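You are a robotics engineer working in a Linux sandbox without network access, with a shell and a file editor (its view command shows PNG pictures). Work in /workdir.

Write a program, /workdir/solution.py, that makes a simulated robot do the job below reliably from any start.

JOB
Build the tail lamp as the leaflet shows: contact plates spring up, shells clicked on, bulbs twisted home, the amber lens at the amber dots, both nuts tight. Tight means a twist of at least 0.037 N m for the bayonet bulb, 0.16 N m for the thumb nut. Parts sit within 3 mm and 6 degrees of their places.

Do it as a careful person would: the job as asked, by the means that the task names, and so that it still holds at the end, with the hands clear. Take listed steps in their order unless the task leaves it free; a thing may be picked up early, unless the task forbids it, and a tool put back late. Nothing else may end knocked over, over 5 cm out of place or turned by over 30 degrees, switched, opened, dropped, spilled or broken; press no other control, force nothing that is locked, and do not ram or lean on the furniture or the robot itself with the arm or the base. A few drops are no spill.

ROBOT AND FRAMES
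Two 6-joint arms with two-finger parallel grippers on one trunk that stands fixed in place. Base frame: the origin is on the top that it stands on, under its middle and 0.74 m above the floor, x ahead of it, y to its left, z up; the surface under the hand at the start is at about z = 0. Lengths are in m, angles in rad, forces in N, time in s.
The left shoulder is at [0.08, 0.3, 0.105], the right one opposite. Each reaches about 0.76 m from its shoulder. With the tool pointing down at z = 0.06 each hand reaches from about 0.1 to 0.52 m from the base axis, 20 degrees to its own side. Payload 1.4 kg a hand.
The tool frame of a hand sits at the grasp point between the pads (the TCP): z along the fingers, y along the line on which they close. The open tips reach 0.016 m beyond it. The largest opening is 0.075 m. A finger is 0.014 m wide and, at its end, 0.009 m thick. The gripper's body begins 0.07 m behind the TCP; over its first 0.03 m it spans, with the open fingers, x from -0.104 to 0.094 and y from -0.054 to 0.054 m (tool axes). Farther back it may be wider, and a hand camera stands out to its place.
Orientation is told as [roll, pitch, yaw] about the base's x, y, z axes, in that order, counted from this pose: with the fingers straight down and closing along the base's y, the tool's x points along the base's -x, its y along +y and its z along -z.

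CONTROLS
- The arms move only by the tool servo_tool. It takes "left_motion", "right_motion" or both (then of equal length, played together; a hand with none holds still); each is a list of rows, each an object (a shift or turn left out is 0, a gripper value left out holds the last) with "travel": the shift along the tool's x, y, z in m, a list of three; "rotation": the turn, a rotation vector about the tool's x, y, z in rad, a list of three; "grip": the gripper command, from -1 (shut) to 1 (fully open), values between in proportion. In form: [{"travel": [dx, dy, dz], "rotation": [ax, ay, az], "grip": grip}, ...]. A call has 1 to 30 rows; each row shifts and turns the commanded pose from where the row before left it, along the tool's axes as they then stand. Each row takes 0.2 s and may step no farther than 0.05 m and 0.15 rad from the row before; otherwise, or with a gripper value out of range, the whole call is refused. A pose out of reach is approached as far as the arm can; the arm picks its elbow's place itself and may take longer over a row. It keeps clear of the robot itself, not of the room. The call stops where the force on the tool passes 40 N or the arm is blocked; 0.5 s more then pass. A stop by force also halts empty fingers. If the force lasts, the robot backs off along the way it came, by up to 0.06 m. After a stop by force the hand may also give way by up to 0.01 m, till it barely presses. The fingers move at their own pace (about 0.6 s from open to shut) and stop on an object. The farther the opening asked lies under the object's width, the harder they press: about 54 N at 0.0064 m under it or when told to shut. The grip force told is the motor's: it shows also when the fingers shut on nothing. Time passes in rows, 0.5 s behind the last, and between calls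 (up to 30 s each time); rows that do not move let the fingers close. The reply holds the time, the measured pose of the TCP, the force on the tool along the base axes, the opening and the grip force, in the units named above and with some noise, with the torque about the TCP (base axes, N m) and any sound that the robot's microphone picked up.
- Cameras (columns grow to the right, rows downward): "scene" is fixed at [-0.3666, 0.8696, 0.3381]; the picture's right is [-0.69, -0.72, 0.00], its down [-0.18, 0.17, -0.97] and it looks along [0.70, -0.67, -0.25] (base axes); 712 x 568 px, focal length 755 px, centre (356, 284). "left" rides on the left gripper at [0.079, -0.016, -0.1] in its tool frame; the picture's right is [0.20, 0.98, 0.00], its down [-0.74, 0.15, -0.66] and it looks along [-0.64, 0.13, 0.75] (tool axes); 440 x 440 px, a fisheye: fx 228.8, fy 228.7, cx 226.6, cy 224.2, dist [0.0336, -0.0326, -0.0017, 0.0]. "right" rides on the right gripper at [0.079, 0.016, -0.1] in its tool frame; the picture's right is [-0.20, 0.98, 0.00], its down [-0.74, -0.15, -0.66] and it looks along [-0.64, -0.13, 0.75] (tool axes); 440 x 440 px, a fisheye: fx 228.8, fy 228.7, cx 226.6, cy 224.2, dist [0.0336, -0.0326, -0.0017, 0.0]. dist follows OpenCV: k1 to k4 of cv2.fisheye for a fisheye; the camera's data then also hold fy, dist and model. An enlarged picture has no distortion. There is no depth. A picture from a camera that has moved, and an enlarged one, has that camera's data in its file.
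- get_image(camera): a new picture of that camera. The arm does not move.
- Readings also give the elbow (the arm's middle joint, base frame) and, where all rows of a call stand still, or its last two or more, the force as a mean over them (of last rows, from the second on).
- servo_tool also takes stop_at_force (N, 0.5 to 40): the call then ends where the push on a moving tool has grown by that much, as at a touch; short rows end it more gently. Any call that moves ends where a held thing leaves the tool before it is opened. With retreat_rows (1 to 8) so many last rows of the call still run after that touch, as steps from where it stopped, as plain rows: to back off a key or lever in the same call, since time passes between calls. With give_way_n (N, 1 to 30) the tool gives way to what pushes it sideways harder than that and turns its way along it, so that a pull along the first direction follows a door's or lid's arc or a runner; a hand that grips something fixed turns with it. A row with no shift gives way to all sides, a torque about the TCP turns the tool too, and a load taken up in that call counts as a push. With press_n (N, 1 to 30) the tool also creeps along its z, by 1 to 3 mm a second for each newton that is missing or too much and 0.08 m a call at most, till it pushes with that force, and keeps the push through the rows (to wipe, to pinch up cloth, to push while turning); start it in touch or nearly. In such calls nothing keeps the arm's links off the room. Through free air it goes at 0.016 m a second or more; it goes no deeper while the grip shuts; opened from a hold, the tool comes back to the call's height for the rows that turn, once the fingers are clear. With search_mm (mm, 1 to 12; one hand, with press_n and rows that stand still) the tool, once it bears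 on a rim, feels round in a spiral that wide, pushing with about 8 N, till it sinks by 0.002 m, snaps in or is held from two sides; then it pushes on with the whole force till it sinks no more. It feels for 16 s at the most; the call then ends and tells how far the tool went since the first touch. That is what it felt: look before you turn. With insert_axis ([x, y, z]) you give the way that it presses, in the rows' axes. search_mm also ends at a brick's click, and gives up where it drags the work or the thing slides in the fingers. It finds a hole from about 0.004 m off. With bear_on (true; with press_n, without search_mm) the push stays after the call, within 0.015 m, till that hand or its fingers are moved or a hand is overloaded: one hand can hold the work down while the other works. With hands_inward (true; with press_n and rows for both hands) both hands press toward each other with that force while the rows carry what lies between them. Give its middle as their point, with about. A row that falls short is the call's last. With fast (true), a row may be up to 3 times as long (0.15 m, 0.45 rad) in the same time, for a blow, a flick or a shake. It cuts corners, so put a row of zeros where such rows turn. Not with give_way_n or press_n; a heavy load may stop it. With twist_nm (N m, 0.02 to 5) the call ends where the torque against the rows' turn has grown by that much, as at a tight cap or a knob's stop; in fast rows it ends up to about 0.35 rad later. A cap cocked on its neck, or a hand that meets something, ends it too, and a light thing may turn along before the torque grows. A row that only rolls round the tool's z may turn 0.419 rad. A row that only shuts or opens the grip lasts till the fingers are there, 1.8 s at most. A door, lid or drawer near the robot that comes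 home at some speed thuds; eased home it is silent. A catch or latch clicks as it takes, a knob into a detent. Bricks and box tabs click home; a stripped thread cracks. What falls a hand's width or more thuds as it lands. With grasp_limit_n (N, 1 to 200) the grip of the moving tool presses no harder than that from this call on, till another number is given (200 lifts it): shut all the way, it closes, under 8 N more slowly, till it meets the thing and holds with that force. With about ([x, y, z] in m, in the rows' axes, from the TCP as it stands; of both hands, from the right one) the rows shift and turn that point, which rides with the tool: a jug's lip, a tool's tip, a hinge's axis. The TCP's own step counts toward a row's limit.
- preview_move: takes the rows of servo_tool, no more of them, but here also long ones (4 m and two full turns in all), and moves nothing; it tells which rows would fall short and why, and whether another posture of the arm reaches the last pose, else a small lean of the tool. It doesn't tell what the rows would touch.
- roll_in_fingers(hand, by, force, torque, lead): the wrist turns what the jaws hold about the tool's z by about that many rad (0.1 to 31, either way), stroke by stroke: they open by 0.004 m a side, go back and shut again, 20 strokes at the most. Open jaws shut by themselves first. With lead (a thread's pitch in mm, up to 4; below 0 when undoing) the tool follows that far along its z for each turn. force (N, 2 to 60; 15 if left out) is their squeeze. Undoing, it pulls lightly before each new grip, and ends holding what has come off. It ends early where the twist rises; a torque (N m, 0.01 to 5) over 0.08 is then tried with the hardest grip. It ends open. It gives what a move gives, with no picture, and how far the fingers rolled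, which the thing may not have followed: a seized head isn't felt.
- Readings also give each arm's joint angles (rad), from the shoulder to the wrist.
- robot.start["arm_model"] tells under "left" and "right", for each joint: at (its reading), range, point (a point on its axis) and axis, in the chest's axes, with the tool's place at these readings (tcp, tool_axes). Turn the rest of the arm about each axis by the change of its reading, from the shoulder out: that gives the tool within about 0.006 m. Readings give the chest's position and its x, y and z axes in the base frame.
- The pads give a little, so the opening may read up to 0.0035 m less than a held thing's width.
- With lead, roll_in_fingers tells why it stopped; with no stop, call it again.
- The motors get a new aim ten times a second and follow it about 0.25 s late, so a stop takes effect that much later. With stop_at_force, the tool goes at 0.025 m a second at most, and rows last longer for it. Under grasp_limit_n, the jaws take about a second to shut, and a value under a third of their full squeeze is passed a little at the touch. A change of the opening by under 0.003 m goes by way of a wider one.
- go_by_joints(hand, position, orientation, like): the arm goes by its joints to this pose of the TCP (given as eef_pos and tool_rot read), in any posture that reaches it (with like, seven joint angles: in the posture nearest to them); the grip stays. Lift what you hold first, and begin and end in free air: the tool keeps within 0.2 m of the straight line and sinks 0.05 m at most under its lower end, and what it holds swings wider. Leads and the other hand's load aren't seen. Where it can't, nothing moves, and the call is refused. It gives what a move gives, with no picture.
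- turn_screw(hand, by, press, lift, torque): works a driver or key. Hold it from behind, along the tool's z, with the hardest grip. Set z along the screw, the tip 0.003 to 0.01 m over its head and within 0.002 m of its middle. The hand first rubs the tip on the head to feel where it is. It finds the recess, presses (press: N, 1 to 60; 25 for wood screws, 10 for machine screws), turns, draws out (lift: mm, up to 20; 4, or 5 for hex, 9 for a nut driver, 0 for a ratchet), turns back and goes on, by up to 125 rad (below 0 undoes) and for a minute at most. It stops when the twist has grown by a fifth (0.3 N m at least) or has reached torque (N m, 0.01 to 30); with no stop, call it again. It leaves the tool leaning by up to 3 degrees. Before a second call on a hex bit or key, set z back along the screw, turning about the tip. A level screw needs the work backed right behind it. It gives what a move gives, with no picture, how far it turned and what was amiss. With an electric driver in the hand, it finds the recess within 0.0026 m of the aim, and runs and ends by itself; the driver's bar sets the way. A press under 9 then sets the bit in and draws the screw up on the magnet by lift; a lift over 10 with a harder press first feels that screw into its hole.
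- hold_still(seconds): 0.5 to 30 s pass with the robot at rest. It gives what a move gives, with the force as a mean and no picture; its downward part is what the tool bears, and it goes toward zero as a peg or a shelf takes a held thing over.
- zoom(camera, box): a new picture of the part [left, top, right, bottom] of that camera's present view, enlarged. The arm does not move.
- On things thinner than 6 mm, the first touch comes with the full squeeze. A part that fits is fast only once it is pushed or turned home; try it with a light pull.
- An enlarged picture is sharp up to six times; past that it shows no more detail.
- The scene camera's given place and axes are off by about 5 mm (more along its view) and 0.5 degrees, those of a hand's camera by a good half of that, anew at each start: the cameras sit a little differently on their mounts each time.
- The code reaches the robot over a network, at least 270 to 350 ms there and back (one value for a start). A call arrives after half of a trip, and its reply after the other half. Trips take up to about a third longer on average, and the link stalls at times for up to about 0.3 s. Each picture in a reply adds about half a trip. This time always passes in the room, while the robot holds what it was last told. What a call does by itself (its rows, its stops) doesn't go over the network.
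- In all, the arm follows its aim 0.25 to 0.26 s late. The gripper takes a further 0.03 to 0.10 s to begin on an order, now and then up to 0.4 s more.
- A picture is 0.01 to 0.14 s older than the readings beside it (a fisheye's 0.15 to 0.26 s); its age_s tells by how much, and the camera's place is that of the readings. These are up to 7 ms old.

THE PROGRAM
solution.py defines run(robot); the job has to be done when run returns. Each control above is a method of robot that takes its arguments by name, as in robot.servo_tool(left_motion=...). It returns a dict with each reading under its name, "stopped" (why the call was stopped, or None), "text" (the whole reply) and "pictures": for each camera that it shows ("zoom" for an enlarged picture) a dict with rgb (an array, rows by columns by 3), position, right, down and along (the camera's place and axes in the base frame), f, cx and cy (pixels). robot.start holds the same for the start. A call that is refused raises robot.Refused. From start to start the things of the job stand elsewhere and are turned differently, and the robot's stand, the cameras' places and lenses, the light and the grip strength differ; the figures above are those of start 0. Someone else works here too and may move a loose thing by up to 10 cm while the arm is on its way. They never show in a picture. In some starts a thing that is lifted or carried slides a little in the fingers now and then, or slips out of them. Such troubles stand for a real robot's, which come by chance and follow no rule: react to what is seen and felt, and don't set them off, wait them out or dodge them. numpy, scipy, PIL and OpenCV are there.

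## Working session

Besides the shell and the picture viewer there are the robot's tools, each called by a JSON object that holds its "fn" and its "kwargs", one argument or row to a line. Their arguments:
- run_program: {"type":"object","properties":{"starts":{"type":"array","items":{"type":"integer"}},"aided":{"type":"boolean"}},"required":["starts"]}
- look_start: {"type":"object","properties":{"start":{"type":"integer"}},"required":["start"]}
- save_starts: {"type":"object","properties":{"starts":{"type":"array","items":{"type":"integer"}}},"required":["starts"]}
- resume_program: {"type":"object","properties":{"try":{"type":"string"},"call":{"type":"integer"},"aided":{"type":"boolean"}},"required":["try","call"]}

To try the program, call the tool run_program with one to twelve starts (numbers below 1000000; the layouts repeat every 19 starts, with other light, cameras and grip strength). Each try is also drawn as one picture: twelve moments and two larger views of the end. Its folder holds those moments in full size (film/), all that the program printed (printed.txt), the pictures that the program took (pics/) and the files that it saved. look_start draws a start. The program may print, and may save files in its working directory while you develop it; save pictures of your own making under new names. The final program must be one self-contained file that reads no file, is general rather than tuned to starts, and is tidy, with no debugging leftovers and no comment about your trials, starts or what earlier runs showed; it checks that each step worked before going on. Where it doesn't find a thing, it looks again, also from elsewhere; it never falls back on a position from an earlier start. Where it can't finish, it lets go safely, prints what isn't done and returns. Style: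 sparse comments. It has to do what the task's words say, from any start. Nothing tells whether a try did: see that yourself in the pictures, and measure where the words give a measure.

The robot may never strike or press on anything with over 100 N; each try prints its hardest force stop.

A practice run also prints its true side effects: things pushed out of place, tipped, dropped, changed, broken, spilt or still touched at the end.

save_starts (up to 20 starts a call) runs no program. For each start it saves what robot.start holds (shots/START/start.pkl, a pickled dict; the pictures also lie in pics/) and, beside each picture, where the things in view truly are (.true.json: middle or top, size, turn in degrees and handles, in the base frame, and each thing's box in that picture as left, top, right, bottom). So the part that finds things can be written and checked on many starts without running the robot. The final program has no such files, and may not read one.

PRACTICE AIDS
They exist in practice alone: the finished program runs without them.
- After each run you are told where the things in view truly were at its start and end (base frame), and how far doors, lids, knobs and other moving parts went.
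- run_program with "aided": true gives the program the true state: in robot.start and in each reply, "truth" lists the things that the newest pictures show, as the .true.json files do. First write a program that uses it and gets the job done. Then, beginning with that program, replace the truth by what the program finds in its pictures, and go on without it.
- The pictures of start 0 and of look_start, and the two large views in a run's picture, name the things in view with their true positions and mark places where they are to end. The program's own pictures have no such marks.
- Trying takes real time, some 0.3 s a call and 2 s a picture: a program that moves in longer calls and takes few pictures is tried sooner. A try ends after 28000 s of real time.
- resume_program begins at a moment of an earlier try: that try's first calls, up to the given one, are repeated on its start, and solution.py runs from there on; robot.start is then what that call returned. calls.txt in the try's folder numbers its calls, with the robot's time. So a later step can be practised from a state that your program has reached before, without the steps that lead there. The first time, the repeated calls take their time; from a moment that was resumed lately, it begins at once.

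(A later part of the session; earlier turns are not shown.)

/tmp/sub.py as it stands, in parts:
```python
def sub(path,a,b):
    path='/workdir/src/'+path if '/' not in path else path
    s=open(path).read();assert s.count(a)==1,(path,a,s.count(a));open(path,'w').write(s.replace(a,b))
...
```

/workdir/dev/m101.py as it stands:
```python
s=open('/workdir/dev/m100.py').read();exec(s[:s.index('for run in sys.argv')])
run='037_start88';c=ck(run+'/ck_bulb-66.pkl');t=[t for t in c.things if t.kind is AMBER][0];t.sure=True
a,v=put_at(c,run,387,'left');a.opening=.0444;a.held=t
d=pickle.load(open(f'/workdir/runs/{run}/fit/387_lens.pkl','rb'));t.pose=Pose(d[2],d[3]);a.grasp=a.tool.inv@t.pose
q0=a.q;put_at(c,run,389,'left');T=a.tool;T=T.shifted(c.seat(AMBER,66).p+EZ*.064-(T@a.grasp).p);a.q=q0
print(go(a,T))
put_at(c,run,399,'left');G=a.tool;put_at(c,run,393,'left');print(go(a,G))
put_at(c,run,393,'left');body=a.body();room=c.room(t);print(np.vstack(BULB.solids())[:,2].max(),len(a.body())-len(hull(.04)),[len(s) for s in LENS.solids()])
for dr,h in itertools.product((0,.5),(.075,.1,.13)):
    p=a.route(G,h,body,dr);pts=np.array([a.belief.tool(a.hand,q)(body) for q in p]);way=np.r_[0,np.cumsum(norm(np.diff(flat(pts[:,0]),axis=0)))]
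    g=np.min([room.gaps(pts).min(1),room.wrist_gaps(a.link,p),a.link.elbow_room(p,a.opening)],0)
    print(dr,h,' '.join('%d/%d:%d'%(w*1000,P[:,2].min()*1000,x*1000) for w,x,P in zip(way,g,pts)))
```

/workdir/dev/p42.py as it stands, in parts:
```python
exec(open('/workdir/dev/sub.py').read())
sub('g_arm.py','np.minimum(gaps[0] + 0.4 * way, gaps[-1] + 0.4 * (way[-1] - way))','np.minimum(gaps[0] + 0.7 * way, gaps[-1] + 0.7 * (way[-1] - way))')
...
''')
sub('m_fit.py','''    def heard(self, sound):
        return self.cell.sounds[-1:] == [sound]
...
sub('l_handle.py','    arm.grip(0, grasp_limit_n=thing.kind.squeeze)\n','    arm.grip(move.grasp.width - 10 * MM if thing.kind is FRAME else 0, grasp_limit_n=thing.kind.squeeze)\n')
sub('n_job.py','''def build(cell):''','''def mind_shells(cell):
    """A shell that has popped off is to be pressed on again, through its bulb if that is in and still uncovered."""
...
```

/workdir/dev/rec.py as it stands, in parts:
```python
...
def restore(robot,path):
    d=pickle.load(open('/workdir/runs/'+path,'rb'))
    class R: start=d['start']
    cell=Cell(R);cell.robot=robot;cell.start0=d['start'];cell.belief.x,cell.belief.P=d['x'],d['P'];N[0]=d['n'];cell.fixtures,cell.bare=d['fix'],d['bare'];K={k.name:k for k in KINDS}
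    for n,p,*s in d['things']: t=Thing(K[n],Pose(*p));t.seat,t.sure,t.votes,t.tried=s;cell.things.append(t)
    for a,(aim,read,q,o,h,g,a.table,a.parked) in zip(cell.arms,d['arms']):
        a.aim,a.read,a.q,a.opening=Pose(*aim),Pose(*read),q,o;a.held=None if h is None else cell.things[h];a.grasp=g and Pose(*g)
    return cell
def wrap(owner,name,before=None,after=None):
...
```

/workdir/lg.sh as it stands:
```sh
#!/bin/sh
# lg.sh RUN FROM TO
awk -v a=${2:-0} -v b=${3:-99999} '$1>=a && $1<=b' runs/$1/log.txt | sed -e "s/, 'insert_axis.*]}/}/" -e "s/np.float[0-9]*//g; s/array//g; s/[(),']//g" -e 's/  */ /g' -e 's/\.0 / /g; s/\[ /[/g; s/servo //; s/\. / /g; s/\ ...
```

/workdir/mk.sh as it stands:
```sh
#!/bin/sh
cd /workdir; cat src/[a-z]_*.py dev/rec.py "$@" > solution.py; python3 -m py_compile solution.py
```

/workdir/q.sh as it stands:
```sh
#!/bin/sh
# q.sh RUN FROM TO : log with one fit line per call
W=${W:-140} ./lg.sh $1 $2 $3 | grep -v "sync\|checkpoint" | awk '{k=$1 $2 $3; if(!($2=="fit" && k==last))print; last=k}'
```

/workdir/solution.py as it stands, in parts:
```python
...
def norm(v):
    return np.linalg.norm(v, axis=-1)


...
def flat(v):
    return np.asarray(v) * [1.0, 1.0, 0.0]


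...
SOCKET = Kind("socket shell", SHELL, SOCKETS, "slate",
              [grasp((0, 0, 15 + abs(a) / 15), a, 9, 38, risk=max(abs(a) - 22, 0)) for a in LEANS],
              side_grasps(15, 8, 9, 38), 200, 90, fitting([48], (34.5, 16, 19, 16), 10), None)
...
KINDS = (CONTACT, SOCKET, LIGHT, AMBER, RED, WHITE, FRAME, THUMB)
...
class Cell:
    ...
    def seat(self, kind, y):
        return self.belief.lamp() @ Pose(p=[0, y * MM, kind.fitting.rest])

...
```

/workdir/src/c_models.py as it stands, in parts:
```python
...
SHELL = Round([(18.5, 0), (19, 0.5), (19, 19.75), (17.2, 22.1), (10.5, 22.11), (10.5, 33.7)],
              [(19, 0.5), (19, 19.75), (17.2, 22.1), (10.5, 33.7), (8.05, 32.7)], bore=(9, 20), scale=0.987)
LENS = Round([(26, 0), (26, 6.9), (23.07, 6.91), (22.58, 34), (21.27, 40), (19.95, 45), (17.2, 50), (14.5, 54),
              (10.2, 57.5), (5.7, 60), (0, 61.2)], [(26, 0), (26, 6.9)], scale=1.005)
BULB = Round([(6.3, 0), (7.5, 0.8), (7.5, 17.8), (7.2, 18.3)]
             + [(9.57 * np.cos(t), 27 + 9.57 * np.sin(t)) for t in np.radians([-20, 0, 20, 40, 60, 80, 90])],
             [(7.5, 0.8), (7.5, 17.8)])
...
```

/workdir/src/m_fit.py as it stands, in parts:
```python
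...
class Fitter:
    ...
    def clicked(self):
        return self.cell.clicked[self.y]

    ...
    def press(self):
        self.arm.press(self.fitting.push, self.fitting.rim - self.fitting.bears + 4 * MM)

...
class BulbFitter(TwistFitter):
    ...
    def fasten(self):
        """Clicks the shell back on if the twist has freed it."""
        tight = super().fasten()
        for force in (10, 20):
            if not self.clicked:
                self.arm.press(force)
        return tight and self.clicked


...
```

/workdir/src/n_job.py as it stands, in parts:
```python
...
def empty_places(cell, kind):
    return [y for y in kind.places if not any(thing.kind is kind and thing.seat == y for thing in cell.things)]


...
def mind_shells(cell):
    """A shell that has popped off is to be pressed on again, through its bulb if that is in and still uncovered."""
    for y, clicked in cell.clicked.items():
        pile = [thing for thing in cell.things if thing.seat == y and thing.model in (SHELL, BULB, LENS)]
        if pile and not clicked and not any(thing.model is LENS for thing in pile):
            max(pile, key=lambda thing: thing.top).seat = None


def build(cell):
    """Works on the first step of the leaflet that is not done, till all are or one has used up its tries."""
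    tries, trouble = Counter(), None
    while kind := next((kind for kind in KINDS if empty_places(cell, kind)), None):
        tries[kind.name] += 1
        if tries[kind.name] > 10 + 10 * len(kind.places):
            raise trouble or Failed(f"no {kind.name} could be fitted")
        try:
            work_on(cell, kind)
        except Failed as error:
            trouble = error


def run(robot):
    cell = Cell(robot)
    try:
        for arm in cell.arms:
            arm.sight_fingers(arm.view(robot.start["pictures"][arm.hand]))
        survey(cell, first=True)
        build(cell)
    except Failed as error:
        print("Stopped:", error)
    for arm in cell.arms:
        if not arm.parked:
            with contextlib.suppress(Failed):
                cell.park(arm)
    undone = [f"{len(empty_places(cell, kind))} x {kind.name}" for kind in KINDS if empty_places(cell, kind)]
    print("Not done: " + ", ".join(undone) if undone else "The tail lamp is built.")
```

```bash
cd /workdir && W=130 ./q.sh 037_start78 228 320 | grep -v "fit \|turned" | cut -c1-130; grep -h "heard" runs/035_start47/log.txt runs/036_start65/log.txt | sed 's/ .*heard/ heard/' | cut -c1-80 | tr '\n' ';'
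```

```text
228 r 18 t522 [366.7 -227.1 67.1] F [-2 0 7] Tz0.09 w17.2 {twist_nm: 0.07 press_n: 4} 
229 >> stroke 120 stop None Tz 0.00 off [0.4 0 -0.1]
230 r 20 t528 [372 -226.8 71.8] F [1 0 -2] Tz-0.04 w28.1 
231 r 1 t530 [371.9 -226.4 72 ] F [2 1 1] Tz-0.05 w16.9 {grasp_limit_n: 16} 
232 r 18 t534 [371.4 -226.4 71.5] F [2 0 0] Tz-0.08 w17 {twist_nm: 0.07} stopped in row 14 right hand: the torque grew by the amou
233 >> stroke 120 stop 90 Tz 0.02 off [0.2 1.3 -0.5]
234 r 16 t540 [371.2 -227.9 71.5] F [2 2 1] Tz-0.07 w28.2 
235 r 1 t542 [372.1 -227.5 71.9] F [-5 -1 0] Tz-0.04 w16.9 {grasp_limit_n: 16} 
236 r 19 t543 [372.3 -226.5 71.8] F [4 2 1] Tz-0.12 w17 {twist_nm: 0.07} stopped in row 3 right hand: the torque grew by the amoun
237 >> stroke 120 stop 0 Tz 0.10 off [0.8 0.9 -0.3]
238 r 4 t546 [372.1 -225.4 71.6] F [-4 -2 0] Tz0.21 w17.2 
238 >> stroke 15 stop None Tz 0.21 off [0.8 2.1 -0.1]
239 >> tight True
240 r 8 t550 [372 -226.6 70.4] F [0 2 15] Tz0.04 w17.2 {press_n: 10} 
242 r 8 t554 [372.5 -227.9 63.8] F [-2 2 18] Tz0.04 w17.2 {press_n: 20} 
244 r 1 t556 [373.6 -228.2 65.1] F [-1 1 1] Tz0.00 w31.3 
245 r 6 t558 [373.3 -227.7 95 ] F [0 0 -3] Tz-0.01 w31.3 
245 >> LEFT bulb 66 r est [2.9 -0.9 59 ] tilt 2 true
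245 ## take bulb [370.8 -227.1 47.2] tilt 2 right cost 1.5 lean 0 final 195
246 r 6 t561 [368.3 -227.5 95.7] F [4 1 1] Tz-0.07 w31.3 
248 r 4 t564 [372.4 -225.7 80.5] F [0 0 2] Tz-0.01 w31.3 
250 r 5 t567 [372.4 -226.6 70.5] F [-1 1 2] Tz-0.06 w31.3 
251 r 3 t568 [372.9 -225.7 69.1] F [0 1 2] Tz-0.09 w31.3 
252 r 1 t570 [372.2 -226 68.9] F [3 1 5] Tz-0.04 w17.3 {grasp_limit_n: 16} 
253 r 20 t576 [372.5 -226.7 68.4] F [-4 1 3] Tz-0.06 w17.3 {press_n: 4} 
254 >> pressed bulb 66 r est [2.1 0 32.7] tilt 2 true
254 >> entered bulb 66 r est [2.1 0 32.7] tilt 2 true
255 r 18 t578 [372.4 -227.2 68.7] F [3 2 1] Tz-0.13 w17.4 {twist_nm: 0.07 press_n: 4} stopped in row 3 right hand: the torque grew
256 >> stroke 120 stop 0 Tz 0.06 off [0 -0.7 0 ]
257 r 4 t581 [372.2 -226.5 68.3] F [-6 -3 0] Tz0.25 w17.3 
257 >> stroke 15 stop None Tz 0.25 off [-0.5 0.5 -0.4]
258 >> tight True
259 r 8 t584 [372.6 -227.5 67.5] F [0 1 10] Tz0.02 w17.3 {press_n: 10} 
261 r 8 t588 [372.8 -228.6 63.6] F [-2 4 20] Tz0.05 w17.3 {press_n: 20} [heard: snap]
263 r 1 t590 [372.8 -228.5 64.4] F [1 0 1] Tz0.05 w31.3 
264 r 6 t593 [372.7 -228.6 93.8] F [1 0 -4] Tz0.05 w31.3 
264 >> LEFT bulb 66 r est [1 -2.6 57.8] tilt 2 true
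264 ## examine bulb [332.5 -578.4 18.3] 0.67
265 r 26 t600 [334 -579.7 98.1] F [0 0 1] Tz0.07 w31.3 
266 r 1 t601 [333.8 -580 97.9] F [-2 3 -1] Tz0.01 w74.8 
268 recognised bulb 0.74 [336 -582.9 -1.7] 1
268 ## take bulb [336 -582.9 18.3] tilt 0 right cost 1.3 lean 0 final 195
269 r 1 t612 [333.9 -579.5 97.6] F [-3 4 -1] Tz0.06 w41.8 
270 r 13 t616 [337.5 -582.8 65.5] F [2 -1 2] Tz-0.07 w41.6 
272 r 5 t618 [334.6 -580.4 47.5] F [6 -6 1] Tz0.07 w41.6 
274 r 4 t621 [336.2 -580.4 39.7] F [2 -3 0] Tz0.03 w41.6 
275 r 3 t623 [335.9 -580 38.8] F [0 0 1] Tz0.06 w41.6 
276 r 1 t625 [334.5 -579.4 36.2] F [2 -2 0] Tz0.07 w17.3 {grasp_limit_n: 16} 
277 r 6 t628 [333.8 -578.6 57.4] F [0 0 -3] Tz0.00 w17.3 
279 r 20 t633 [372 -293.3 98.1] F [4 0 1] Tz-0.05 w17.3 
281 >> look bulb 0 r est [-0.8 -1.2 64 ] tilt 1 true
282 r 4 t637 [373.5 -293.3 90.7] F [-1 1 2] Tz-0.09 w17.3 
284 >> look bulb 0 r est [0.9 -0.7 57 ] tilt 0 true
285 r 5 t641 [373.1 -293.8 85.7] F [-1 0 1] Tz0.01 w17.3 
285 settled [0.2 -0.5 -0.4 0 0 -0.1] lead [-0.3 0 0.1 -0 -0.1 0 ]
286 r 20 t646 [373.3 -293.7 80.5] F [-1 1 6] Tz0.02 w17.3 {press_n: 4} 
287 >> pressed bulb 0 r est [0.3 0.1 47.3] tilt 0 true
288 r 20 t655 [375.1 -296.4 68.7] F [-1 2 3] Tz0.04 w17.3 {search_mm: 3 press_n: 8} stopped in row 20 right hand: it sank and bear
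290 >> entered bulb 0 r est [0 2.1 38.7] tilt 14 true
291 r 18 t669 [368.8 -294.2 68.1] F [-1 0 8] Tz0.08 w17.3 {twist_nm: 0.07 press_n: 4} 
292 >> stroke 120 stop None Tz 0.03 off [1.7 -0.5 -0.2]
293 r 19 t675 [373.3 -294.9 72.5] F [4 2 1] Tz-0.04 w28.2 
294 r 1 t677 [373.2 -294.8 72.2] F [5 1 2] Tz-0.12 w16.9 {grasp_limit_n: 16} 
295 r 19 t683 [372.4 -292.6 70.7] F [1 0 0] Tz-0.06 w17 {twist_nm: 0.07} stopped in row 14 right hand: the torque grew by the amou
296 >> stroke 120 stop 90 Tz 0.03 off [-0.8 0.7 -1.5]
297 r 16 t688 [372.8 -292.3 70.9] F [4 2 1] Tz-0.05 w28.3 
298 r 1 t690 [372.8 -292.9 70.8] F [-5 0 0] Tz-0.06 w17 {grasp_limit_n: 16} 
299 r 19 t692 [372.9 -292.5 70.8] F [4 0 2] Tz-0.11 w17.1 {twist_nm: 0.07} stopped in row 3 right hand: the torque grew by the amo
300 >> stroke 120 stop 0 Tz 0.02 off [-0.1 0.9 -1.2]
301 r 4 t695 [372.8 -292.2 70.9] F [-4 -2 0] Tz0.25 w17.4 
301 >> stroke 15 stop None Tz 0.25 off [-0.3 1 0.1]
302 >> tight True
303 r 8 t698 [372.6 -293.5 69.1] F [1 3 16] Tz0.04 w17.4 {press_n: 10} 
305 r 8 t702 [372.9 -294.5 63.7] F [0 4 21] Tz0.03 w17.4 {press_n: 20} [heard: snap]
307 r 1 t704 [374.2 -294.3 65 ] F [2 0 2] Tz0.01 w31.7 
308 r 6 t706 [374.4 -293.3 94.6] F [-2 0 -2] Tz0.07 w31.7 
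308 >> LEFT bulb 0 r est [2.3 -0.8 58.6] tilt 2 true
308 ## examine bulb [158.3 -501.5 18.3] 0.75
309 r 27 t714 [159.1 -503.4 98.1] F [4 -4 2] Tz0.06 w31.7 
310 r 1 t715 [158.8 -503.5 98 ] F [1 0 1] Tz0.04 w74.8 
312 recognised bulb 0.69 [161.4 -507.8 -1.1] 0
312 ## take bulb [161.4 -507.8 18.3] tilt 0 right cost 1.1 lean 0 final 195
313 r 1 t725 [159.5 -503 97.8] F [1 -2 1] Tz0.04 w41.7 
314 r 6 t727 [161 -508.4 67.2] F [0 0 2] Tz-0.07 w41.7 
316 r 5 t730 [161.8 -506.4 46.5] F [0 -4 1] Tz0.04 w41.7 
318 r 4 t733 [161.8 -507 38.4] F [0 -2 1] Tz0.04 w41.7 
319 r 3 t734 [161.9 -506.5 37.3] F [0 1 2] Tz-0.03 w41.7 
320 r 1 t737 [162.1 -505.2 35.5] F [0 -1 0] Tz0.00 w17.6 {grasp_limit_n: 16} 
429 heard: snap'];466 heard: snap'];498 heard: snap'];533 heard: pop'];570 heard: snap'];215 heard: snap'];244 heard: snap'];298 heard: snap'];499 heard: pop'];518 heard: snap'];
```

```bash
cd /workdir && W=130 ./q.sh 035_start47 538 573 | grep "press_n: [12]0" | cut -c1-130;  W=130 ./q.sh 036_start65 503 520 | grep "press_n: [12]0" | cut -c1-130; grep -h "press_n': 10.*snap\|press_n': 22" runs/037_*/log.txt | cut -c1-120 | head -12; for r in runs/037_*; do echo $r $(grep -c "pressed bulb" $r/log.txt) $(grep -A1 "pressed bulb" $r/log.txt | grep -c search_mm); done
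```

```text
543 r 8 t1294 [366.4 -39.2 69.9] F [1 3 9] Tz0.07 w17.8 {press_n: 10} 
546 r 8 t1298 [367 -40 63.6] F [-4 0 18] Tz-0.01 w17.9 {press_n: 20} 
567 r 8 t1331 [365.8 -38.9 67.8] F [0 4 13] Tz0.04 w17.4 {press_n: 10} 
570 r 8 t1335 [366.1 -39.5 63.1] F [-2 3 22] Tz0.01 w17.6 {press_n: 20} [heard: snap]
516 r 8 t1149 [361.2 -3.8 68.4] F [5 2 14] Tz0.05 w17.3 {press_n: 10} 
518 r 8 t1152 [359.9 -3.1 62.5] F [4 0 21] Tz0.01 w17.8 {press_n: 20} [heard: snap]
189   l 12 t454 [361.2  47.4  37.6] F [-5  1 10] Tz0.03 w36.4 {'press_n': 10}  ['heard: snap']
222   l 12 t518 [358.3 114.   39.4] F [-2  2  9] Tz0.01 w36.7 {'press_n': 10}  ['heard: snap']
246   l 12 t564 [358.  180.1  37.9] F [-2  0  9] Tz0.03 w36.1 {'press_n': 10}  ['heard: snap']
149   r 12 t346 [ 373.2 -359.4   38.2] F [ 2  0 11] Tz0.03 w36.1 {'press_n': 10}  ['heard: snap']
173   r 12 t394 [ 372.2 -294.7   39.8] F [-1  1  8] Tz-0.01 w36.3 {'press_n': 10}  ['heard: snap']
197   r 12 t440 [ 367.9 -227.8   40.2] F [ 2  0 13] Tz0.00 w36.4 {'press_n': 10}  ['heard: snap']
220   l 20 t521 [358.7  35.8  39.6] F [ 3 -4  5] Tz0.04 w36.3 {'search_mm': 4, 'press_n': 10} stopped in row 16 (left ha
244   l 12 t569 [355.5  99.6  37.6] F [ 4 -2 12] Tz-0.10 w36.3 {'press_n': 10}  ['heard: snap']
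269   l 12 t627 [357.1 167.4  38.3] F [-2 -1 10] Tz0.01 w35.9 {'press_n': 10}  ['heard: snap']
145   l 12 t309 [309.6 139.   39.7] F [-1  1 12] Tz-0.01 w36.3 {'press_n': 10}  ['heard: snap']
170   l 12 t360 [311.2 204.8  37.1] F [ 4 -1 17] Tz0.02 w36.1 {'press_n': 10}  ['heard: snap']
194   l 12 t408 [309.  271.7  39.8] F [ 2  0 15] Tz-0.06 w35.9 {'press_n': 10}  ['heard: snap']
runs/037_start76 3 0
runs/037_start78 4 3
runs/037_start81 3 2
runs/037_start82 3 0
runs/037_start84 3 2
runs/037_start85 3 3
runs/037_start86 3 3
runs/037_start88 3 3
runs/037_start90 3 1
runs/037_start92 3 3
runs/037_start93 3 2
runs/037_start94 3 0
```

```bash
cd /workdir && cat > dev/p43.py <<'EOF'
exec(open('/workdir/dev/sub.py').read())
sub('m_fit.py','''        for force in (10, 20):
            if not self.clicked:
                self.arm.press(force)
        return tight and self.clicked
''','''        for force in (10, 20, 24):
            if not self.clicked:
                self.arm.press(force)
        return tight
''')
sub('n_job.py','''        pile = [thing for thing in cell.things if thing.seat == y and thing.model in (SHELL, BULB, LENS)]
        if pile and not clicked and not any(thing.model is LENS for thing in pile):
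            max(pile, key=lambda thing: thing.top).seat = None
''','''        pile = [thing for thing in cell.things if thing.model in (SHELL, BULB, LENS)
                and norm(flat(thing.middle - cell.seat(SOCKET, y).p)) < 0.012]
        if pile and not clicked and not any(thing.model is LENS for thing in pile):
            max(pile, key=lambda thing: thing.top).seat = None
''')
sub('n_job.py','''            trouble = error

''','''            trouble = error
        mind_shells(cell)

''')
sub('n_job.py','''    undone = [f"{len(empty_places(cell, kind))} x {kind.name}" for kind in KINDS if empty_places(cell, kind)]
''','''    missing = {kind.name: len(empty_places(cell, kind)) for kind in KINDS}
    missing[SOCKET.name] = list(cell.clicked.values()).count(False)
    undone = [f"{count} x {name}" for name, count in missing.items() if count]
''')
sub('dev/rec.py'.replace('dev/','/workdir/dev/'),"cell.things.append(t)\n","cell.things.append(t)\n    for t in cell.things:\n        if t.kind is SOCKET and t.seat is not None: cell.clicked[t.seat]=True\n")
EOF
python3 dev/p43.py && ./mk.sh dev/x29.py && python3 dev/names.py solution.py; awk 'length>132{print FILENAME":"FNR}' src/*.py; grep -n "SOCKETS *=\|SOCKETS,.*=" src/*.py; grep -n "^class Round" -A12 src/c_models.py | head -30; timeout 100 python3 dev/m101.py | head -2; timeout 200 python3 dev/m100.py 037_start88
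```

```text
undefined self in top
undefined ST in run
undefined ST in begin
unused ['begin', 'restore']
unused methods []
unread attributes []
src/c_models.py:150:SOCKETS = (66, 0, -66)
11:class Round(Model):
12-    """A turned part: its outer profile as (radius, height) pairs from the foot up, and the circles that show."""
13-
14-    def __init__(self, profile, circles, bore=(0, 0), change=ANY, scale=1.0):
15-        self.radii, self.heights = np.array(profile, float).T * MM
16-        self.radius, self.height = self.radii.max(), self.heights[-1]
17-        self.middle, self.scale = EZ * self.height / 2, scale
18-        self.circles, self.bore, self.change = circles, np.array(bore) * MM, np.array(change)
19-
20-    def contains(self, points):
21-        r, z = norm(points[..., :2]), points[..., 2]
22-        solid = r < np.interp(z, self.heights, self.radii, left=0, right=0) - 0.15 * MM
23-        return solid & ~((r < self.bore[0] + 0.15 * MM) & (z > self.bore[1]))
7(11,176)>13(13,124)
7(8,250)>10(37,244)
start88 sh  | sh 7d(23,98)>7d(22,98) | sh  | le  | le 
```

```bash
cd /workdir && cp -r src old/src_038
```

```text
(no output)
```

{"fn": "run_program", "kwargs": {
  "starts": [103,104,105,100,112,113,107,96,98,101,102,106]
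}}

```text
start 103: the program ran to its end; ended at 1826 s after 695 calls; force stops 0; side effects: none; picture: runs/038_start103/film.png
truly, at the start (base frame, m): bulb contact plate middle [0.253, 0.395, 0.008], turned 66.0 degrees; bulb contact plate middle [0.193, 0.299, 0.007], turned -34.0 degrees; bulb contact plate middle [0.28, 0.182, 0.007], turned 26.0 degrees; amber lens middle [0.437, 0.219, 0.031], turned 136.0 degrees; red lens middle [0.465, 0.417, 0.031], turned -100.0 degrees; white lens middle [0.44, 0.339, 0.031], turned 105.0 degrees; bezel middle [0.486, -0.251, 0.017], turned -88.0 degrees; socket shell middle [0.353, 0.353, 0.017], turned 82.0 degrees; bayonet bulb middle [0.223, -0.144, 0.019], turned -94.0 degrees; socket shell middle [0.216, 0.147, 0.017], turned 60.0 degrees; bayonet bulb middle [0.339, -0.217, 0.019], turned 16.0 degrees; socket shell middle [0.34, 0.252, 0.017], turned 49.0 degrees; bayonet bulb middle [0.222, -0.447, 0.019], turned -34.0 degrees; thumb nut middle [0.383, -0.331, 0.008], turned -19.0 degrees; thumb nut middle [0.378, -0.265, 0.008], turned -159.0 degrees; bezel rest middle [0.486, -0.251, 0.007], turned -88.0 degrees
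truly, at the end (base frame, m): amber lens middle [0.361, 0.066, 0.047], turned -15.0 degrees; red lens middle [0.36, -0.001, 0.047], turned 80.0 degrees; white lens middle [0.36, -0.067, 0.047], turned 46.0 degrees; bezel middle [0.36, -0.001, 0.026], turned -90.0 degrees; thumb nut middle [0.359, -0.126, 0.036], turned -26.0 degrees; thumb nut middle [0.361, 0.124, 0.036], turned 60.0 degrees; bulb block middle [0.26, -0.275, 0.009], turned -90.0 degrees; plate board middle [0.262, 0.292, 0.009], turned -100.0 degrees; bezel rest middle [0.485, -0.251, 0.007], turned -88.0 degrees
The tail lamp is built.

start 104: the program ran to its end; ended at 1885 s after 715 calls; force stops 0; side effects: none; picture: runs/038_start104/film.png
truly, at the start (base frame, m): bulb contact plate middle [0.129, 0.181, 0.012], turned 23.0 degrees; bulb contact plate middle [0.159, 0.018, 0.012], turned 70.0 degrees; amber lens middle [0.392, 0.191, 0.031], turned -174.0 degrees; red lens middle [0.476, 0.328, 0.031], turned -81.0 degrees; white lens middle [0.394, 0.282, 0.031], turned 122.0 degrees; bezel middle [0.465, -0.411, 0.017], turned -75.0 degrees; socket shell middle [0.221, 0.38, 0.017], turned 165.0 degrees; bayonet bulb middle [0.203, -0.287, 0.019], turned -71.0 degrees; socket shell middle [0.273, 0.196, 0.017], turned -151.0 degrees; socket shell middle [0.237, 0.083, 0.017], turned 104.0 degrees; bayonet bulb middle [0.33, -0.401, 0.019], turned 166.0 degrees; thumb nut middle [0.263, -0.256, 0.008], turned 92.0 degrees; thumb nut middle [0.354, -0.496, 0.008], turned 30.0 degrees; bezel rest middle [0.465, -0.411, 0.007], turned -75.0 degrees; bulb block middle [0.26, -0.375, 0.009], turned -90.0 degrees; tail lamp back middle [0.36, -0.1, 0.022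], turned -90.0 degrees
truly, at the end (base frame, m): amber lens middle [0.36, -0.033, 0.047], turned 161.0 degrees; red lens middle [0.36, -0.1, 0.047], turned -139.0 degrees; white lens middle [0.36, -0.166, 0.047], turned 79.0 degrees; bezel middle [0.359, -0.099, 0.026], turned 90.0 degrees; thumb nut middle [0.361, 0.025, 0.036], turned -132.0 degrees; thumb nut middle [0.36, -0.225, 0.036], turned 135.0 degrees; bulb block middle [0.26, -0.375, 0.009], turned -90.0 degrees; plate board middle [0.153, 0.097, 0.009], turned -79.0 degrees; bezel rest middle [0.465, -0.411, 0.007], turned -75.0 degrees; taped lens carton middle [0.645, 0.4, 0.065], turned -87.0 degrees
The tail lamp is built.

start 105: the program ran to its end; ended at 1377 s after 577 calls; force stops 1, the hardest at 42 N; side effects: none; picture: runs/038_start105/film.png
truly, at the start (base frame, m): bulb contact plate middle [0.218, 0.486, 0.007], turned -141.0 degrees; bulb contact plate middle [0.193, 0.389, 0.012], turned 158.0 degrees; bulb contact plate middle [0.133, 0.267, 0.017], turned -66.0 degrees; amber lens middle [0.473, 0.27, 0.031], turned 59.0 degrees; red lens middle [0.474, 0.567, 0.031], turned 97.0 degrees; white lens middle [0.575, 0.405, 0.031], turned -66.0 degrees; bezel middle [0.434, -0.237, 0.017], turned -100.0 degrees; socket shell middle [0.243, 0.382, 0.017], turned -98.0 degrees; bayonet bulb middle [0.19, 0.02, 0.019], turned -152.0 degrees; socket shell middle [0.332, 0.463, 0.017], turned 31.0 degrees; bayonet bulb middle [0.189, -0.129, 0.019], turned -172.0 degrees; socket shell middle [0.363, 0.335, 0.017], turned -72.0 degrees; bayonet bulb middle [0.303, -0.275, 0.019], turned -149.0 degrees; thumb nut middle [0.235, -0.064, 0.008],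 turned -119.0 degrees; thumb nut middle [0.312, -0.183, 0.008], turned 19.0 degrees; bezel rest middle [0.434, -0.237, 0.007], turned -100.0 degrees
truly, at the end (base frame, m): bulb contact plate middle [0.402, 0.165, 0.032], turned 52.0 degrees; amber lens middle [0.473, 0.27, 0.031], turned 59.0 degrees; red lens middle [0.474, 0.567, 0.031], turned 97.0 degrees; white lens middle [0.575, 0.405, 0.031], turned -66.0 degrees; bezel middle [0.434, -0.237, 0.017], turned -100.0 degrees; socket shell middle [0.38, 0.102, 0.038], turned 125.0 degrees; bayonet bulb middle [0.19, 0.02, 0.019], turned -152.0 degrees; socket shell middle [0.245, 0.147, 0.017], turned 94.0 degrees; bayonet bulb middle [0.189, -0.129, 0.019], turned -172.0 degrees; socket shell middle [0.359, 0.04, 0.039], turned -152.0 degrees; bayonet bulb middle [0.303, -0.275, 0.019], turned -149.0 degrees; thumb nut middle [0.235, -0.064, 0.008], turned -119.0 degrees; thumb nut middle [0.312, -0.183, 0.008], turned 19.0 degrees; plate board middle [0.157, 0.334, 0.009], turned -95.0 degrees; bulb block middle [0.26, -0.175, 0.009], turned -90.0 degrees; bezel rest middle [0.434, -0.237, 0.007], turned -100.0 degrees
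Stopped: a place cannot be looked at
Not done: 1 x contact plate, 1 x socket shell, 3 x bulb, 1 x amber lens, 1 x red lens, 1 x white lens, 1 x bezel, 2 x thumb nut

start 100: the program ran to its end; ended at 2106 s after 807 calls; force stops 0; side effects: none; picture: runs/038_start100/film.png
truly, at the start (base frame, m): bulb contact plate middle [0.191, 0.348, 0.025], turned -69.0 degrees; bulb contact plate middle [0.207, 0.41, 0.007], turned -20.0 degrees; bulb contact plate middle [0.246, 0.286, 0.005], turned 160.0 degrees; amber lens middle [0.473, 0.315, 0.031], turned 140.0 degrees; red lens middle [0.598, 0.416, 0.031], turned -177.0 degrees; white lens middle [0.281, 0.415, 0.031], turned -10.0 degrees; bezel middle [0.476, -0.149, 0.017], turned -91.0 degrees; socket shell middle [0.468, 0.465, 0.017], turned 135.0 degrees; bayonet bulb middle [0.074, -0.058, 0.019], turned -13.0 degrees; socket shell middle [0.374, 0.376, 0.017], turned 94.0 degrees; bayonet bulb middle [0.211, -0.055, 0.019], turned -6.0 degrees; socket shell middle [0.334, 0.309, 0.017], turned 37.0 degrees; bayonet bulb middle [0.182, -0.191, 0.019], turned 66.0 degrees; thumb nut middle [0.257, 0.009, 0.008], turned -126.0 degrees; thumb nut middle [0.404, -0.174, 0.008], turned -163.0 degrees; bezel rest middle [0.476, -0.149, 0.007], turned -91.0 degrees
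truly, at the end (base frame, m): amber lens middle [0.36, 0.166, 0.047], turned 96.0 degrees; red lens middle [0.36, 0.1, 0.047], turned 114.0 degrees; white lens middle [0.36, 0.034, 0.047], turned -114.0 degrees; bezel middle [0.359, 0.099, 0.026], turned -90.0 degrees; thumb nut middle [0.361, 0.225, 0.036], turned 50.0 degrees; thumb nut middle [0.359, -0.025, 0.036], turned 173.0 degrees; plate board middle [0.196, 0.3, 0.009], turned -84.0 degrees; bulb block middle [0.26, -0.175, 0.009], turned -90.0 degrees; bezel rest middle [0.476, -0.149, 0.007], turned -91.0 degrees; taped shell carton middle [0.655, -0.42, 0.043], turned -95.0 degrees
The tail lamp is built.

start 112: the program ran to its end; ended at 1963 s after 757 calls; force stops 0; side effects: none; picture: runs/038_start112/film.png
truly, at the start (base frame, m): bulb contact plate middle [0.156, 0.516, 0.007], turned -115.0 degrees; bulb contact plate middle [0.15, 0.454, 0.007], turned -29.0 degrees; bulb contact plate middle [0.172, 0.321, 0.007], turned 140.0 degrees; amber lens middle [0.404, 0.351, 0.031], turned -149.0 degrees; red lens middle [0.463, 0.621, 0.031], turned -110.0 degrees; white lens middle [0.41, 0.456, 0.031], turned 75.0 degrees; bezel middle [0.418, -0.094, 0.017], turned -93.0 degrees; socket shell middle [0.386, 0.548, 0.017], turned 74.0 degrees; bayonet bulb middle [0.248, -0.042, 0.009], turned -44.0 degrees; socket shell middle [0.3, 0.485, 0.017], turned 17.0 degrees; bayonet bulb middle [0.067, 0.054, 0.019], turned 155.0 degrees; socket shell middle [0.441, 0.224, 0.017], turned -161.0 degrees; bayonet bulb middle [0.212, -0.234, 0.019], turned -165.0 degrees; thumb nut middle [0.333, -0.06, 0.008], turned 170.0 degrees; thumb nut middle [0.317, -0.192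, 0.008], turned 172.0 degrees; plate board middle [0.21, 0.44, 0.009], turned -90.0 degrees
truly, at the end (base frame, m): amber lens middle [0.311, 0.215, 0.047], turned -1.0 degrees; red lens middle [0.311, 0.15, 0.047], turned 145.0 degrees; white lens middle [0.311, 0.083, 0.047], turned -124.0 degrees; bezel middle [0.31, 0.149, 0.026], turned -90.0 degrees; thumb nut middle [0.311, 0.275, 0.036], turned 37.0 degrees; thumb nut middle [0.311, 0.025, 0.036], turned -159.0 degrees; plate board middle [0.21, 0.44, 0.009], turned -90.0 degrees; bulb block middle [0.209, -0.123, 0.009], turned -91.0 degrees; bezel rest middle [0.418, -0.094, 0.007], turned -93.0 degrees; taped shell carton middle [0.605, -0.37, 0.043], turned -95.0 degrees; tail lamp back middle [0.311, 0.15, 0.022], turned -90.0 degrees
The tail lamp is built.

start 113: the program ran to its end; ended at 1677 s after 646 calls; force stops 0; side effects: none; picture: runs/038_start113/film.png
truly, at the start (base frame, m): bulb contact plate middle [0.314, 0.176, 0.007], turned 18.0 degrees; bulb contact plate middle [0.186, 0.119, 0.007], turned -69.0 degrees; bulb contact plate middle [0.258, -0.098, 0.013], turned -170.0 degrees; amber lens middle [0.464, 0.025, 0.031], turned 69.0 degrees; red lens middle [0.488, 0.193, 0.031], turned 175.0 degrees; white lens middle [0.423, 0.108, 0.031], turned 75.0 degrees; bezel middle [0.485, -0.495, 0.017], turned -90.0 degrees; socket shell middle [0.377, 0.215, 0.017], turned 96.0 degrees; bayonet bulb middle [0.174, -0.341, 0.019], turned -46.0 degrees; socket shell middle [0.333, 0.095, 0.017], turned 78.0 degrees; bayonet bulb middle [0.215, -0.328, 0.019], turned 97.0 degrees; socket shell middle [0.466, -0.063, 0.017], turned 99.0 degrees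; bayonet bulb middle [0.126, -0.538, 0.019], turned 84.0 degrees; thumb nut middle [0.354, -0.472, 0.008], turned 17.0 degrees; thumb nut middle [0.407, -0.485, 0.008], turned 20.0 degrees; bulb block middle [0.26, -0.475, 0.009], turned -90.0 degrees
truly, at the end (base frame, m): amber lens middle [0.36, -0.133, 0.047], turned 29.0 degrees; red lens middle [0.36, -0.199, 0.047], turned 103.0 degrees; white lens middle [0.36, -0.265, 0.047], turned 121.0 degrees; bezel middle [0.36, -0.2, 0.026], turned 90.0 degrees; bayonet bulb middle [0.36, -0.265, 0.053], turned -163.0 degrees; thumb nut middle [0.36, -0.074, 0.036], turned 180.0 degrees; thumb nut middle [0.36, -0.324, 0.036], turned 46.0 degrees; bulb block middle [0.26, -0.475, 0.009], turned -90.0 degrees; plate board middle [0.238, -0.005, 0.009], turned -82.0 degrees; tail lamp back middle [0.36, -0.199, 0.022], turned -90.0 degrees; bezel rest middle [0.485, -0.495, 0.007], turned -90.0 degrees; taped lens carton middle [0.645, 0.3, 0.065], turned -87.0 degrees
The tail lamp is built.

start 107: the program ran to its end; ended at 1820 s after 698 calls; force stops 0; side effects: none; picture: runs/038_start107/film.png
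truly, at the start (base frame, m): bulb contact plate middle [0.31, 0.156, 0.007], turned -74.0 degrees; bulb contact plate middle [0.204, 0.115, 0.007], turned -71.0 degrees; bulb contact plate middle [0.247, -0.059, 0.007], turned 132.0 degrees; amber lens middle [0.478, -0.062, 0.031], turned 63.0 degrees; red lens middle [0.491, 0.249, 0.031], turned 111.0 degrees; white lens middle [0.459, 0.03, 0.031], turned -15.0 degrees; bezel middle [0.493, -0.535, 0.017], turned -90.0 degrees; socket shell middle [0.372, 0.262, 0.017], turned 43.0 degrees; bayonet bulb middle [0.224, -0.294, 0.019], turned -67.0 degrees; socket shell middle [0.372, 0.146, 0.017], turned 67.0 degrees; bayonet bulb middle [0.236, -0.445, 0.024], turned 94.0 degrees; socket shell middle [0.378, 0.035, 0.017], turned 118.0 degrees; bayonet bulb middle [0.076, -0.471, 0.019], turned 151.0 degrees; thumb nut middle [0.404, -0.409, 0.008], turned -3.0 degrees; thumb nut middle [0.313, -0.481, 0.008], turned -180.0 degrees; tail lamp back middle [0.36, -0.2, 0.022], turned -90.0 degrees
truly, at the end (base frame, m): amber lens middle [0.361, -0.134, 0.047], turned 59.0 degrees; red lens middle [0.361, -0.2, 0.047], turned 34.0 degrees; white lens middle [0.36, -0.266, 0.047], turned 101.0 degrees; bezel middle [0.36, -0.201, 0.026], turned 90.0 degrees; bayonet bulb middle [0.36, -0.266, 0.053], turned -68.0 degrees; thumb nut middle [0.361, -0.075, 0.036], turned 180.0 degrees; thumb nut middle [0.36, -0.325, 0.036], turned -141.0 degrees; bulb block middle [0.237, -0.446, 0.009], turned -86.0 degrees; tail lamp back middle [0.36, -0.2, 0.022], turned -90.0 degrees; plate board middle [0.193, -0.026, 0.009], turned -68.0 degrees; bezel rest middle [0.493, -0.535, 0.007], turned -90.0 degrees;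 taped lens carton middle [0.645, 0.3, 0.065], turned -87.0 degrees
The tail lamp is built.

start 96: the program ran to its end; ended at 1768 s after 664 calls; force stops 0; side effects: none; picture: runs/038_start96/film.png
truly, at the start (base frame, m): bulb contact plate middle [0.246, 0.535, 0.007], turned 53.0 degrees; bulb contact plate middle [0.212, 0.342, 0.025], turned -166.0 degrees; bulb contact plate middle [0.24, 0.274, 0.011], turned 29.0 degrees; amber lens middle [0.476, 0.31, 0.031], turned 43.0 degrees; red lens middle [0.463, 0.518, 0.031], turned 96.0 degrees; white lens middle [0.416, 0.43, 0.031], turned 93.0 degrees; bezel middle [0.476, -0.098, 0.017], turned -93.0 degrees; socket shell middle [0.324, 0.563, 0.017], turned 69.0 degrees; bayonet bulb middle [0.218, -0.052, 0.019], turned -73.0 degrees; socket shell middle [0.282, 0.409, 0.017], turned 44.0 degrees; bayonet bulb middle [0.189, -0.172, 0.019], turned -13.0 degrees; socket shell middle [0.347, 0.363, 0.017], turned 100.0 degrees; bayonet bulb middle [0.354, -0.265, 0.019], turned 51.0 degrees; thumb nut middle [0.259, 0.015, 0.008], turned -108.0 degrees; thumb nut middle [0.337, -0.1, 0.008], turned 79.0 degrees; bezel rest middle [0.476, -0.098, 0.007], turned -93.0 degrees
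truly, at the end (base frame, m): amber lens middle [0.361, 0.216, 0.047], turned 36.0 degrees; red lens middle [0.36, 0.15, 0.047], turned -126.0 degrees; white lens middle [0.36, 0.084, 0.047], turned -27.0 degrees; bezel middle [0.361, 0.151, 0.026], turned -90.0 degrees; thumb nut middle [0.361, 0.275, 0.036], turned 67.0 degrees; thumb nut middle [0.36, 0.025, 0.036], turned -127.0 degrees; plate board middle [0.212, 0.342, 0.009], turned -96.0 degrees; bulb block middle [0.26, -0.125, 0.009], turned -90.0 degrees; bezel rest middle [0.476, -0.098, 0.007], turned -93.0 degrees; tail lamp back middle [0.36, 0.15, 0.022], turned -90.0 degrees; taped shell carton middle [0.655, -0.37, 0.043], turned -95.0 degrees
The tail lamp is built.

start 98: the program ran to its end; ended at 2232 s after 886 calls; force stops 0; side effects: none; picture: runs/038_start98/film.png
truly, at the start (base frame, m): bulb contact plate middle [0.2, 0.523, 0.007], turned -173.0 degrees; bulb contact plate middle [0.217, 0.458, 0.007], turned 63.0 degrees; bulb contact plate middle [0.198, 0.335, 0.007], turned 51.0 degrees; amber lens middle [0.357, 0.307, 0.031], turned -72.0 degrees; red lens middle [0.37, 0.517, 0.031], turned 145.0 degrees; white lens middle [0.416, 0.413, 0.031], turned -25.0 degrees; bezel middle [0.39, -0.119, 0.017], turned -90.0 degrees; socket shell middle [0.256, 0.533, 0.017], turned 166.0 degrees; bayonet bulb middle [0.171, -0.016, 0.019], turned -160.0 degrees; socket shell middle [0.281, 0.452, 0.017], turned 13.0 degrees; bayonet bulb middle [0.294, -0.079, 0.019], turned -100.0 degrees; socket shell middle [0.307, 0.393, 0.017], turned 91.0 degrees; bayonet bulb middle [0.256, -0.239, 0.019], turned -145.0 degrees; thumb nut middle [0.25,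 -0.077, 0.008], turned -94.0 degrees; thumb nut middle [0.278, -0.124, 0.008], turned 49.0 degrees; taped shell carton middle [0.555, -0.37, 0.043], turned -95.0 degrees
truly, at the end (base frame, m): amber lens middle [0.26, 0.216, 0.047], turned -100.0 degrees; red lens middle [0.26, 0.15, 0.047], turned -101.0 degrees; white lens middle [0.26, 0.085, 0.047], turned 169.0 degrees; bezel middle [0.261, 0.151, 0.026], turned -90.0 degrees; thumb nut middle [0.261, 0.275, 0.036], turned 63.0 degrees; thumb nut middle [0.26, 0.025, 0.036], turned -5.0 degrees; plate board middle [0.16, 0.44, 0.009], turned -90.0 degrees; bulb block middle [0.16, -0.125, 0.009], turned -90.0 degrees; bezel rest middle [0.391, -0.119, 0.007], turned -90.0 degrees; taped shell carton middle [0.555, -0.37, 0.043], turned -95.0 degrees; tail lamp back middle [0.26, 0.15, 0.022], turned -90.0 degrees
The tail lamp is built.

start 101: the program ran to its end; ended at 1508 s after 591 calls; force stops 0; side effects: none; picture: runs/038_start101/film.png
truly, at the start (base frame, m): bulb contact plate middle [0.122, 0.55, 0.007], turned -87.0 degrees; bulb contact plate middle [0.123, 0.464, 0.007], turned 7.0 degrees; bulb contact plate middle [0.144, 0.397, 0.007], turned 163.0 degrees; amber lens middle [0.424, 0.316, 0.031], turned -81.0 degrees; red lens middle [0.334, 0.694, 0.031], turned 61.0 degrees; white lens middle [0.421, 0.489, 0.031], turned 13.0 degrees; bezel middle [0.41, -0.123, 0.017], turned -77.0 degrees; socket shell middle [0.31, 0.617, 0.017], turned -95.0 degrees; bayonet bulb middle [0.25, 0.076, 0.019], turned 139.0 degrees; socket shell middle [0.338, 0.533, 0.017], turned 96.0 degrees; bayonet bulb middle [0.144, -0.033, 0.019], turned 159.0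 degrees; socket shell middle [0.343, 0.427, 0.017], turned -136.0 degrees; bayonet bulb middle [0.099, 0.048, 0.019], turned 17.0 degrees; thumb nut middle [0.284, -0.013, 0.008], turned -36.0 degrees; thumb nut middle [0.278, -0.107, 0.008], turned 84.0 degrees; bezel rest middle [0.41, -0.123, 0.007], turned -77.0 degrees
truly, at the end (base frame, m): amber lens middle [0.311, 0.266, 0.047], turned -112.0 degrees; red lens middle [0.311, 0.2, 0.047], turned 165.0 degrees; white lens middle [0.31, 0.134, 0.047], turned -122.0 degrees; bezel middle [0.312, 0.199, 0.026], turned -90.0 degrees; thumb nut middle [0.311, 0.325, 0.036], turned 124.0 degrees; thumb nut middle [0.31, 0.075, 0.036], turned 43.0 degrees; plate board middle [0.21, 0.49, 0.009], turned -90.0 degrees; bulb block middle [0.21, -0.075, 0.009], turned -90.0 degrees; bezel rest middle [0.41, -0.123, 0.007], turned -77.0 degrees; tail lamp back middle [0.31, 0.2, 0.022], turned -90.0 degrees; taped shell carton middle [0.605, -0.32, 0.043], turned -95.0 degrees
Not done: 1 x socket shell

start 102: the program ran to its end; ended at 1814 s after 680 calls; force stops 0; side effects: none; picture: runs/038_start102/film.png
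truly, at the start (base frame, m): bulb contact plate middle [0.154, 0.078, 0.007], turned 48.0 degrees; bulb contact plate middle [0.121, 0.012, 0.007], turned 180.0 degrees; bulb contact plate middle [0.244, -0.102, 0.007], turned 58.0 degrees; amber lens middle [0.424, -0.147, 0.031], turned 82.0 degrees; red lens middle [0.394, 0.161, 0.031], turned -75.0 degrees; white lens middle [0.533, 0.024, 0.031], turned 95.0 degrees; bezel middle [0.42, -0.577, 0.017], turned -96.0 degrees; socket shell middle [0.283, 0.168, 0.017], turned 138.0 degrees; bayonet bulb middle [0.332, -0.492, 0.019], turned -159.0 degrees; socket shell middle [0.385, 0.035, 0.017], turned -154.0 degrees; bayonet bulb middle [0.154, -0.45, 0.019], turned -70.0 degrees; socket shell middle [0.364, -0.034, 0.017], turned 75.0 degrees; bayonet bulb middle [0.116, -0.59, 0.019], turned 114.0 degrees; thumb nut middle [0.203, -0.401, 0.008], turned 132.0 degrees; thumb nut middle [0.34, -0.588, 0.008], turned 30.0 degrees; bulb block middle [0.21, -0.525, 0.009], turned -90.0 degrees
truly, at the end (base frame, m): amber lens middle [0.311, -0.183, 0.047], turned 144.0 degrees; red lens middle [0.31, -0.25, 0.047], turned -58.0 degrees; white lens middle [0.31, -0.315, 0.047], turned 5.0 degrees; bezel middle [0.311, -0.25, 0.026], turned 90.0 degrees; thumb nut middle [0.311, -0.124, 0.036], turned -97.0 degrees; thumb nut middle [0.309, -0.374, 0.036], turned 127.0 degrees; bulb block middle [0.21, -0.525, 0.009], turned -90.0 degrees; plate board middle [0.21, 0.04, 0.009], turned -90.0 degrees; tail lamp back middle [0.31, -0.249, 0.022], turned -90.0 degrees; bezel rest middle [0.421, -0.577, 0.007], turned -97.0 degrees; taped lens carton middle [0.595, 0.25, 0.065], turned -87.0 degrees
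The tail lamp is built.

start 106: the program ran to its end; ended at 1670 s after 657 calls; force stops 0; side effects: none; picture: runs/038_start106/film.png
truly, at the start (base frame, m): bulb contact plate middle [0.139, -0.055, 0.017], turned -172.0 degrees; bulb contact plate middle [0.201, 0.015, 0.007], turned 36.0 degrees; bulb contact plate middle [0.211, -0.096, 0.007], turned -55.0 degrees; amber lens middle [0.472, -0.043, 0.031], turned -132.0 degrees; red lens middle [0.469, 0.195, 0.031], turned -5.0 degrees; white lens middle [0.483, 0.097, 0.031], turned -122.0 degrees; bezel middle [0.468, -0.595, 0.017], turned -94.0 degrees; socket shell middle [0.303, 0.012, 0.017], turned 64.0 degrees; bayonet bulb middle [0.341, -0.588, 0.019], turned -42.0 degrees; socket shell middle [0.385, -0.006, 0.017], turned -62.0 degrees; bayonet bulb middle [0.099, -0.496, 0.019], turned 55.0 degrees; socket shell middle [0.252, -0.202, 0.017], turned 130.0 degrees; bayonet bulb middle [0.275, -0.725, 0.019], turned -28.0 degrees; thumb nut middle [0.361, -0.534, 0.008], turned 152.0 degrees; thumb nut middle [0.398, -0.683, 0.008], turned 87.0 degrees; bulb block middle [0.26, -0.575, 0.009], turned -90.0 degrees
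truly, at the end (base frame, m): amber lens middle [0.36, -0.234, 0.047], turned -123.0 degrees; red lens middle [0.36, -0.3, 0.047], turned -110.0 degrees; white lens middle [0.36, -0.366, 0.047], turned -78.0 degrees; bezel middle [0.359, -0.299, 0.026], turned 90.0 degrees; bayonet bulb middle [0.36, -0.366, 0.053], turned -52.0 degrees; thumb nut middle [0.361, -0.175, 0.036], turned -42.0 degrees; thumb nut middle [0.359, -0.425, 0.036], turned 23.0 degrees; bulb block middle [0.26, -0.575, 0.009], turned -90.0 degrees; tail lamp back middle [0.36, -0.3, 0.022], turned -90.0 degrees; plate board middle [0.135, -0.124, 0.009], turned -81.0 degrees; bezel rest middle [0.469, -0.595, 0.007], turned -94.0 degrees; taped lens carton middle [0.645, 0.2, 0.065], turned -87.0 degrees
The tail lamp is built.
```

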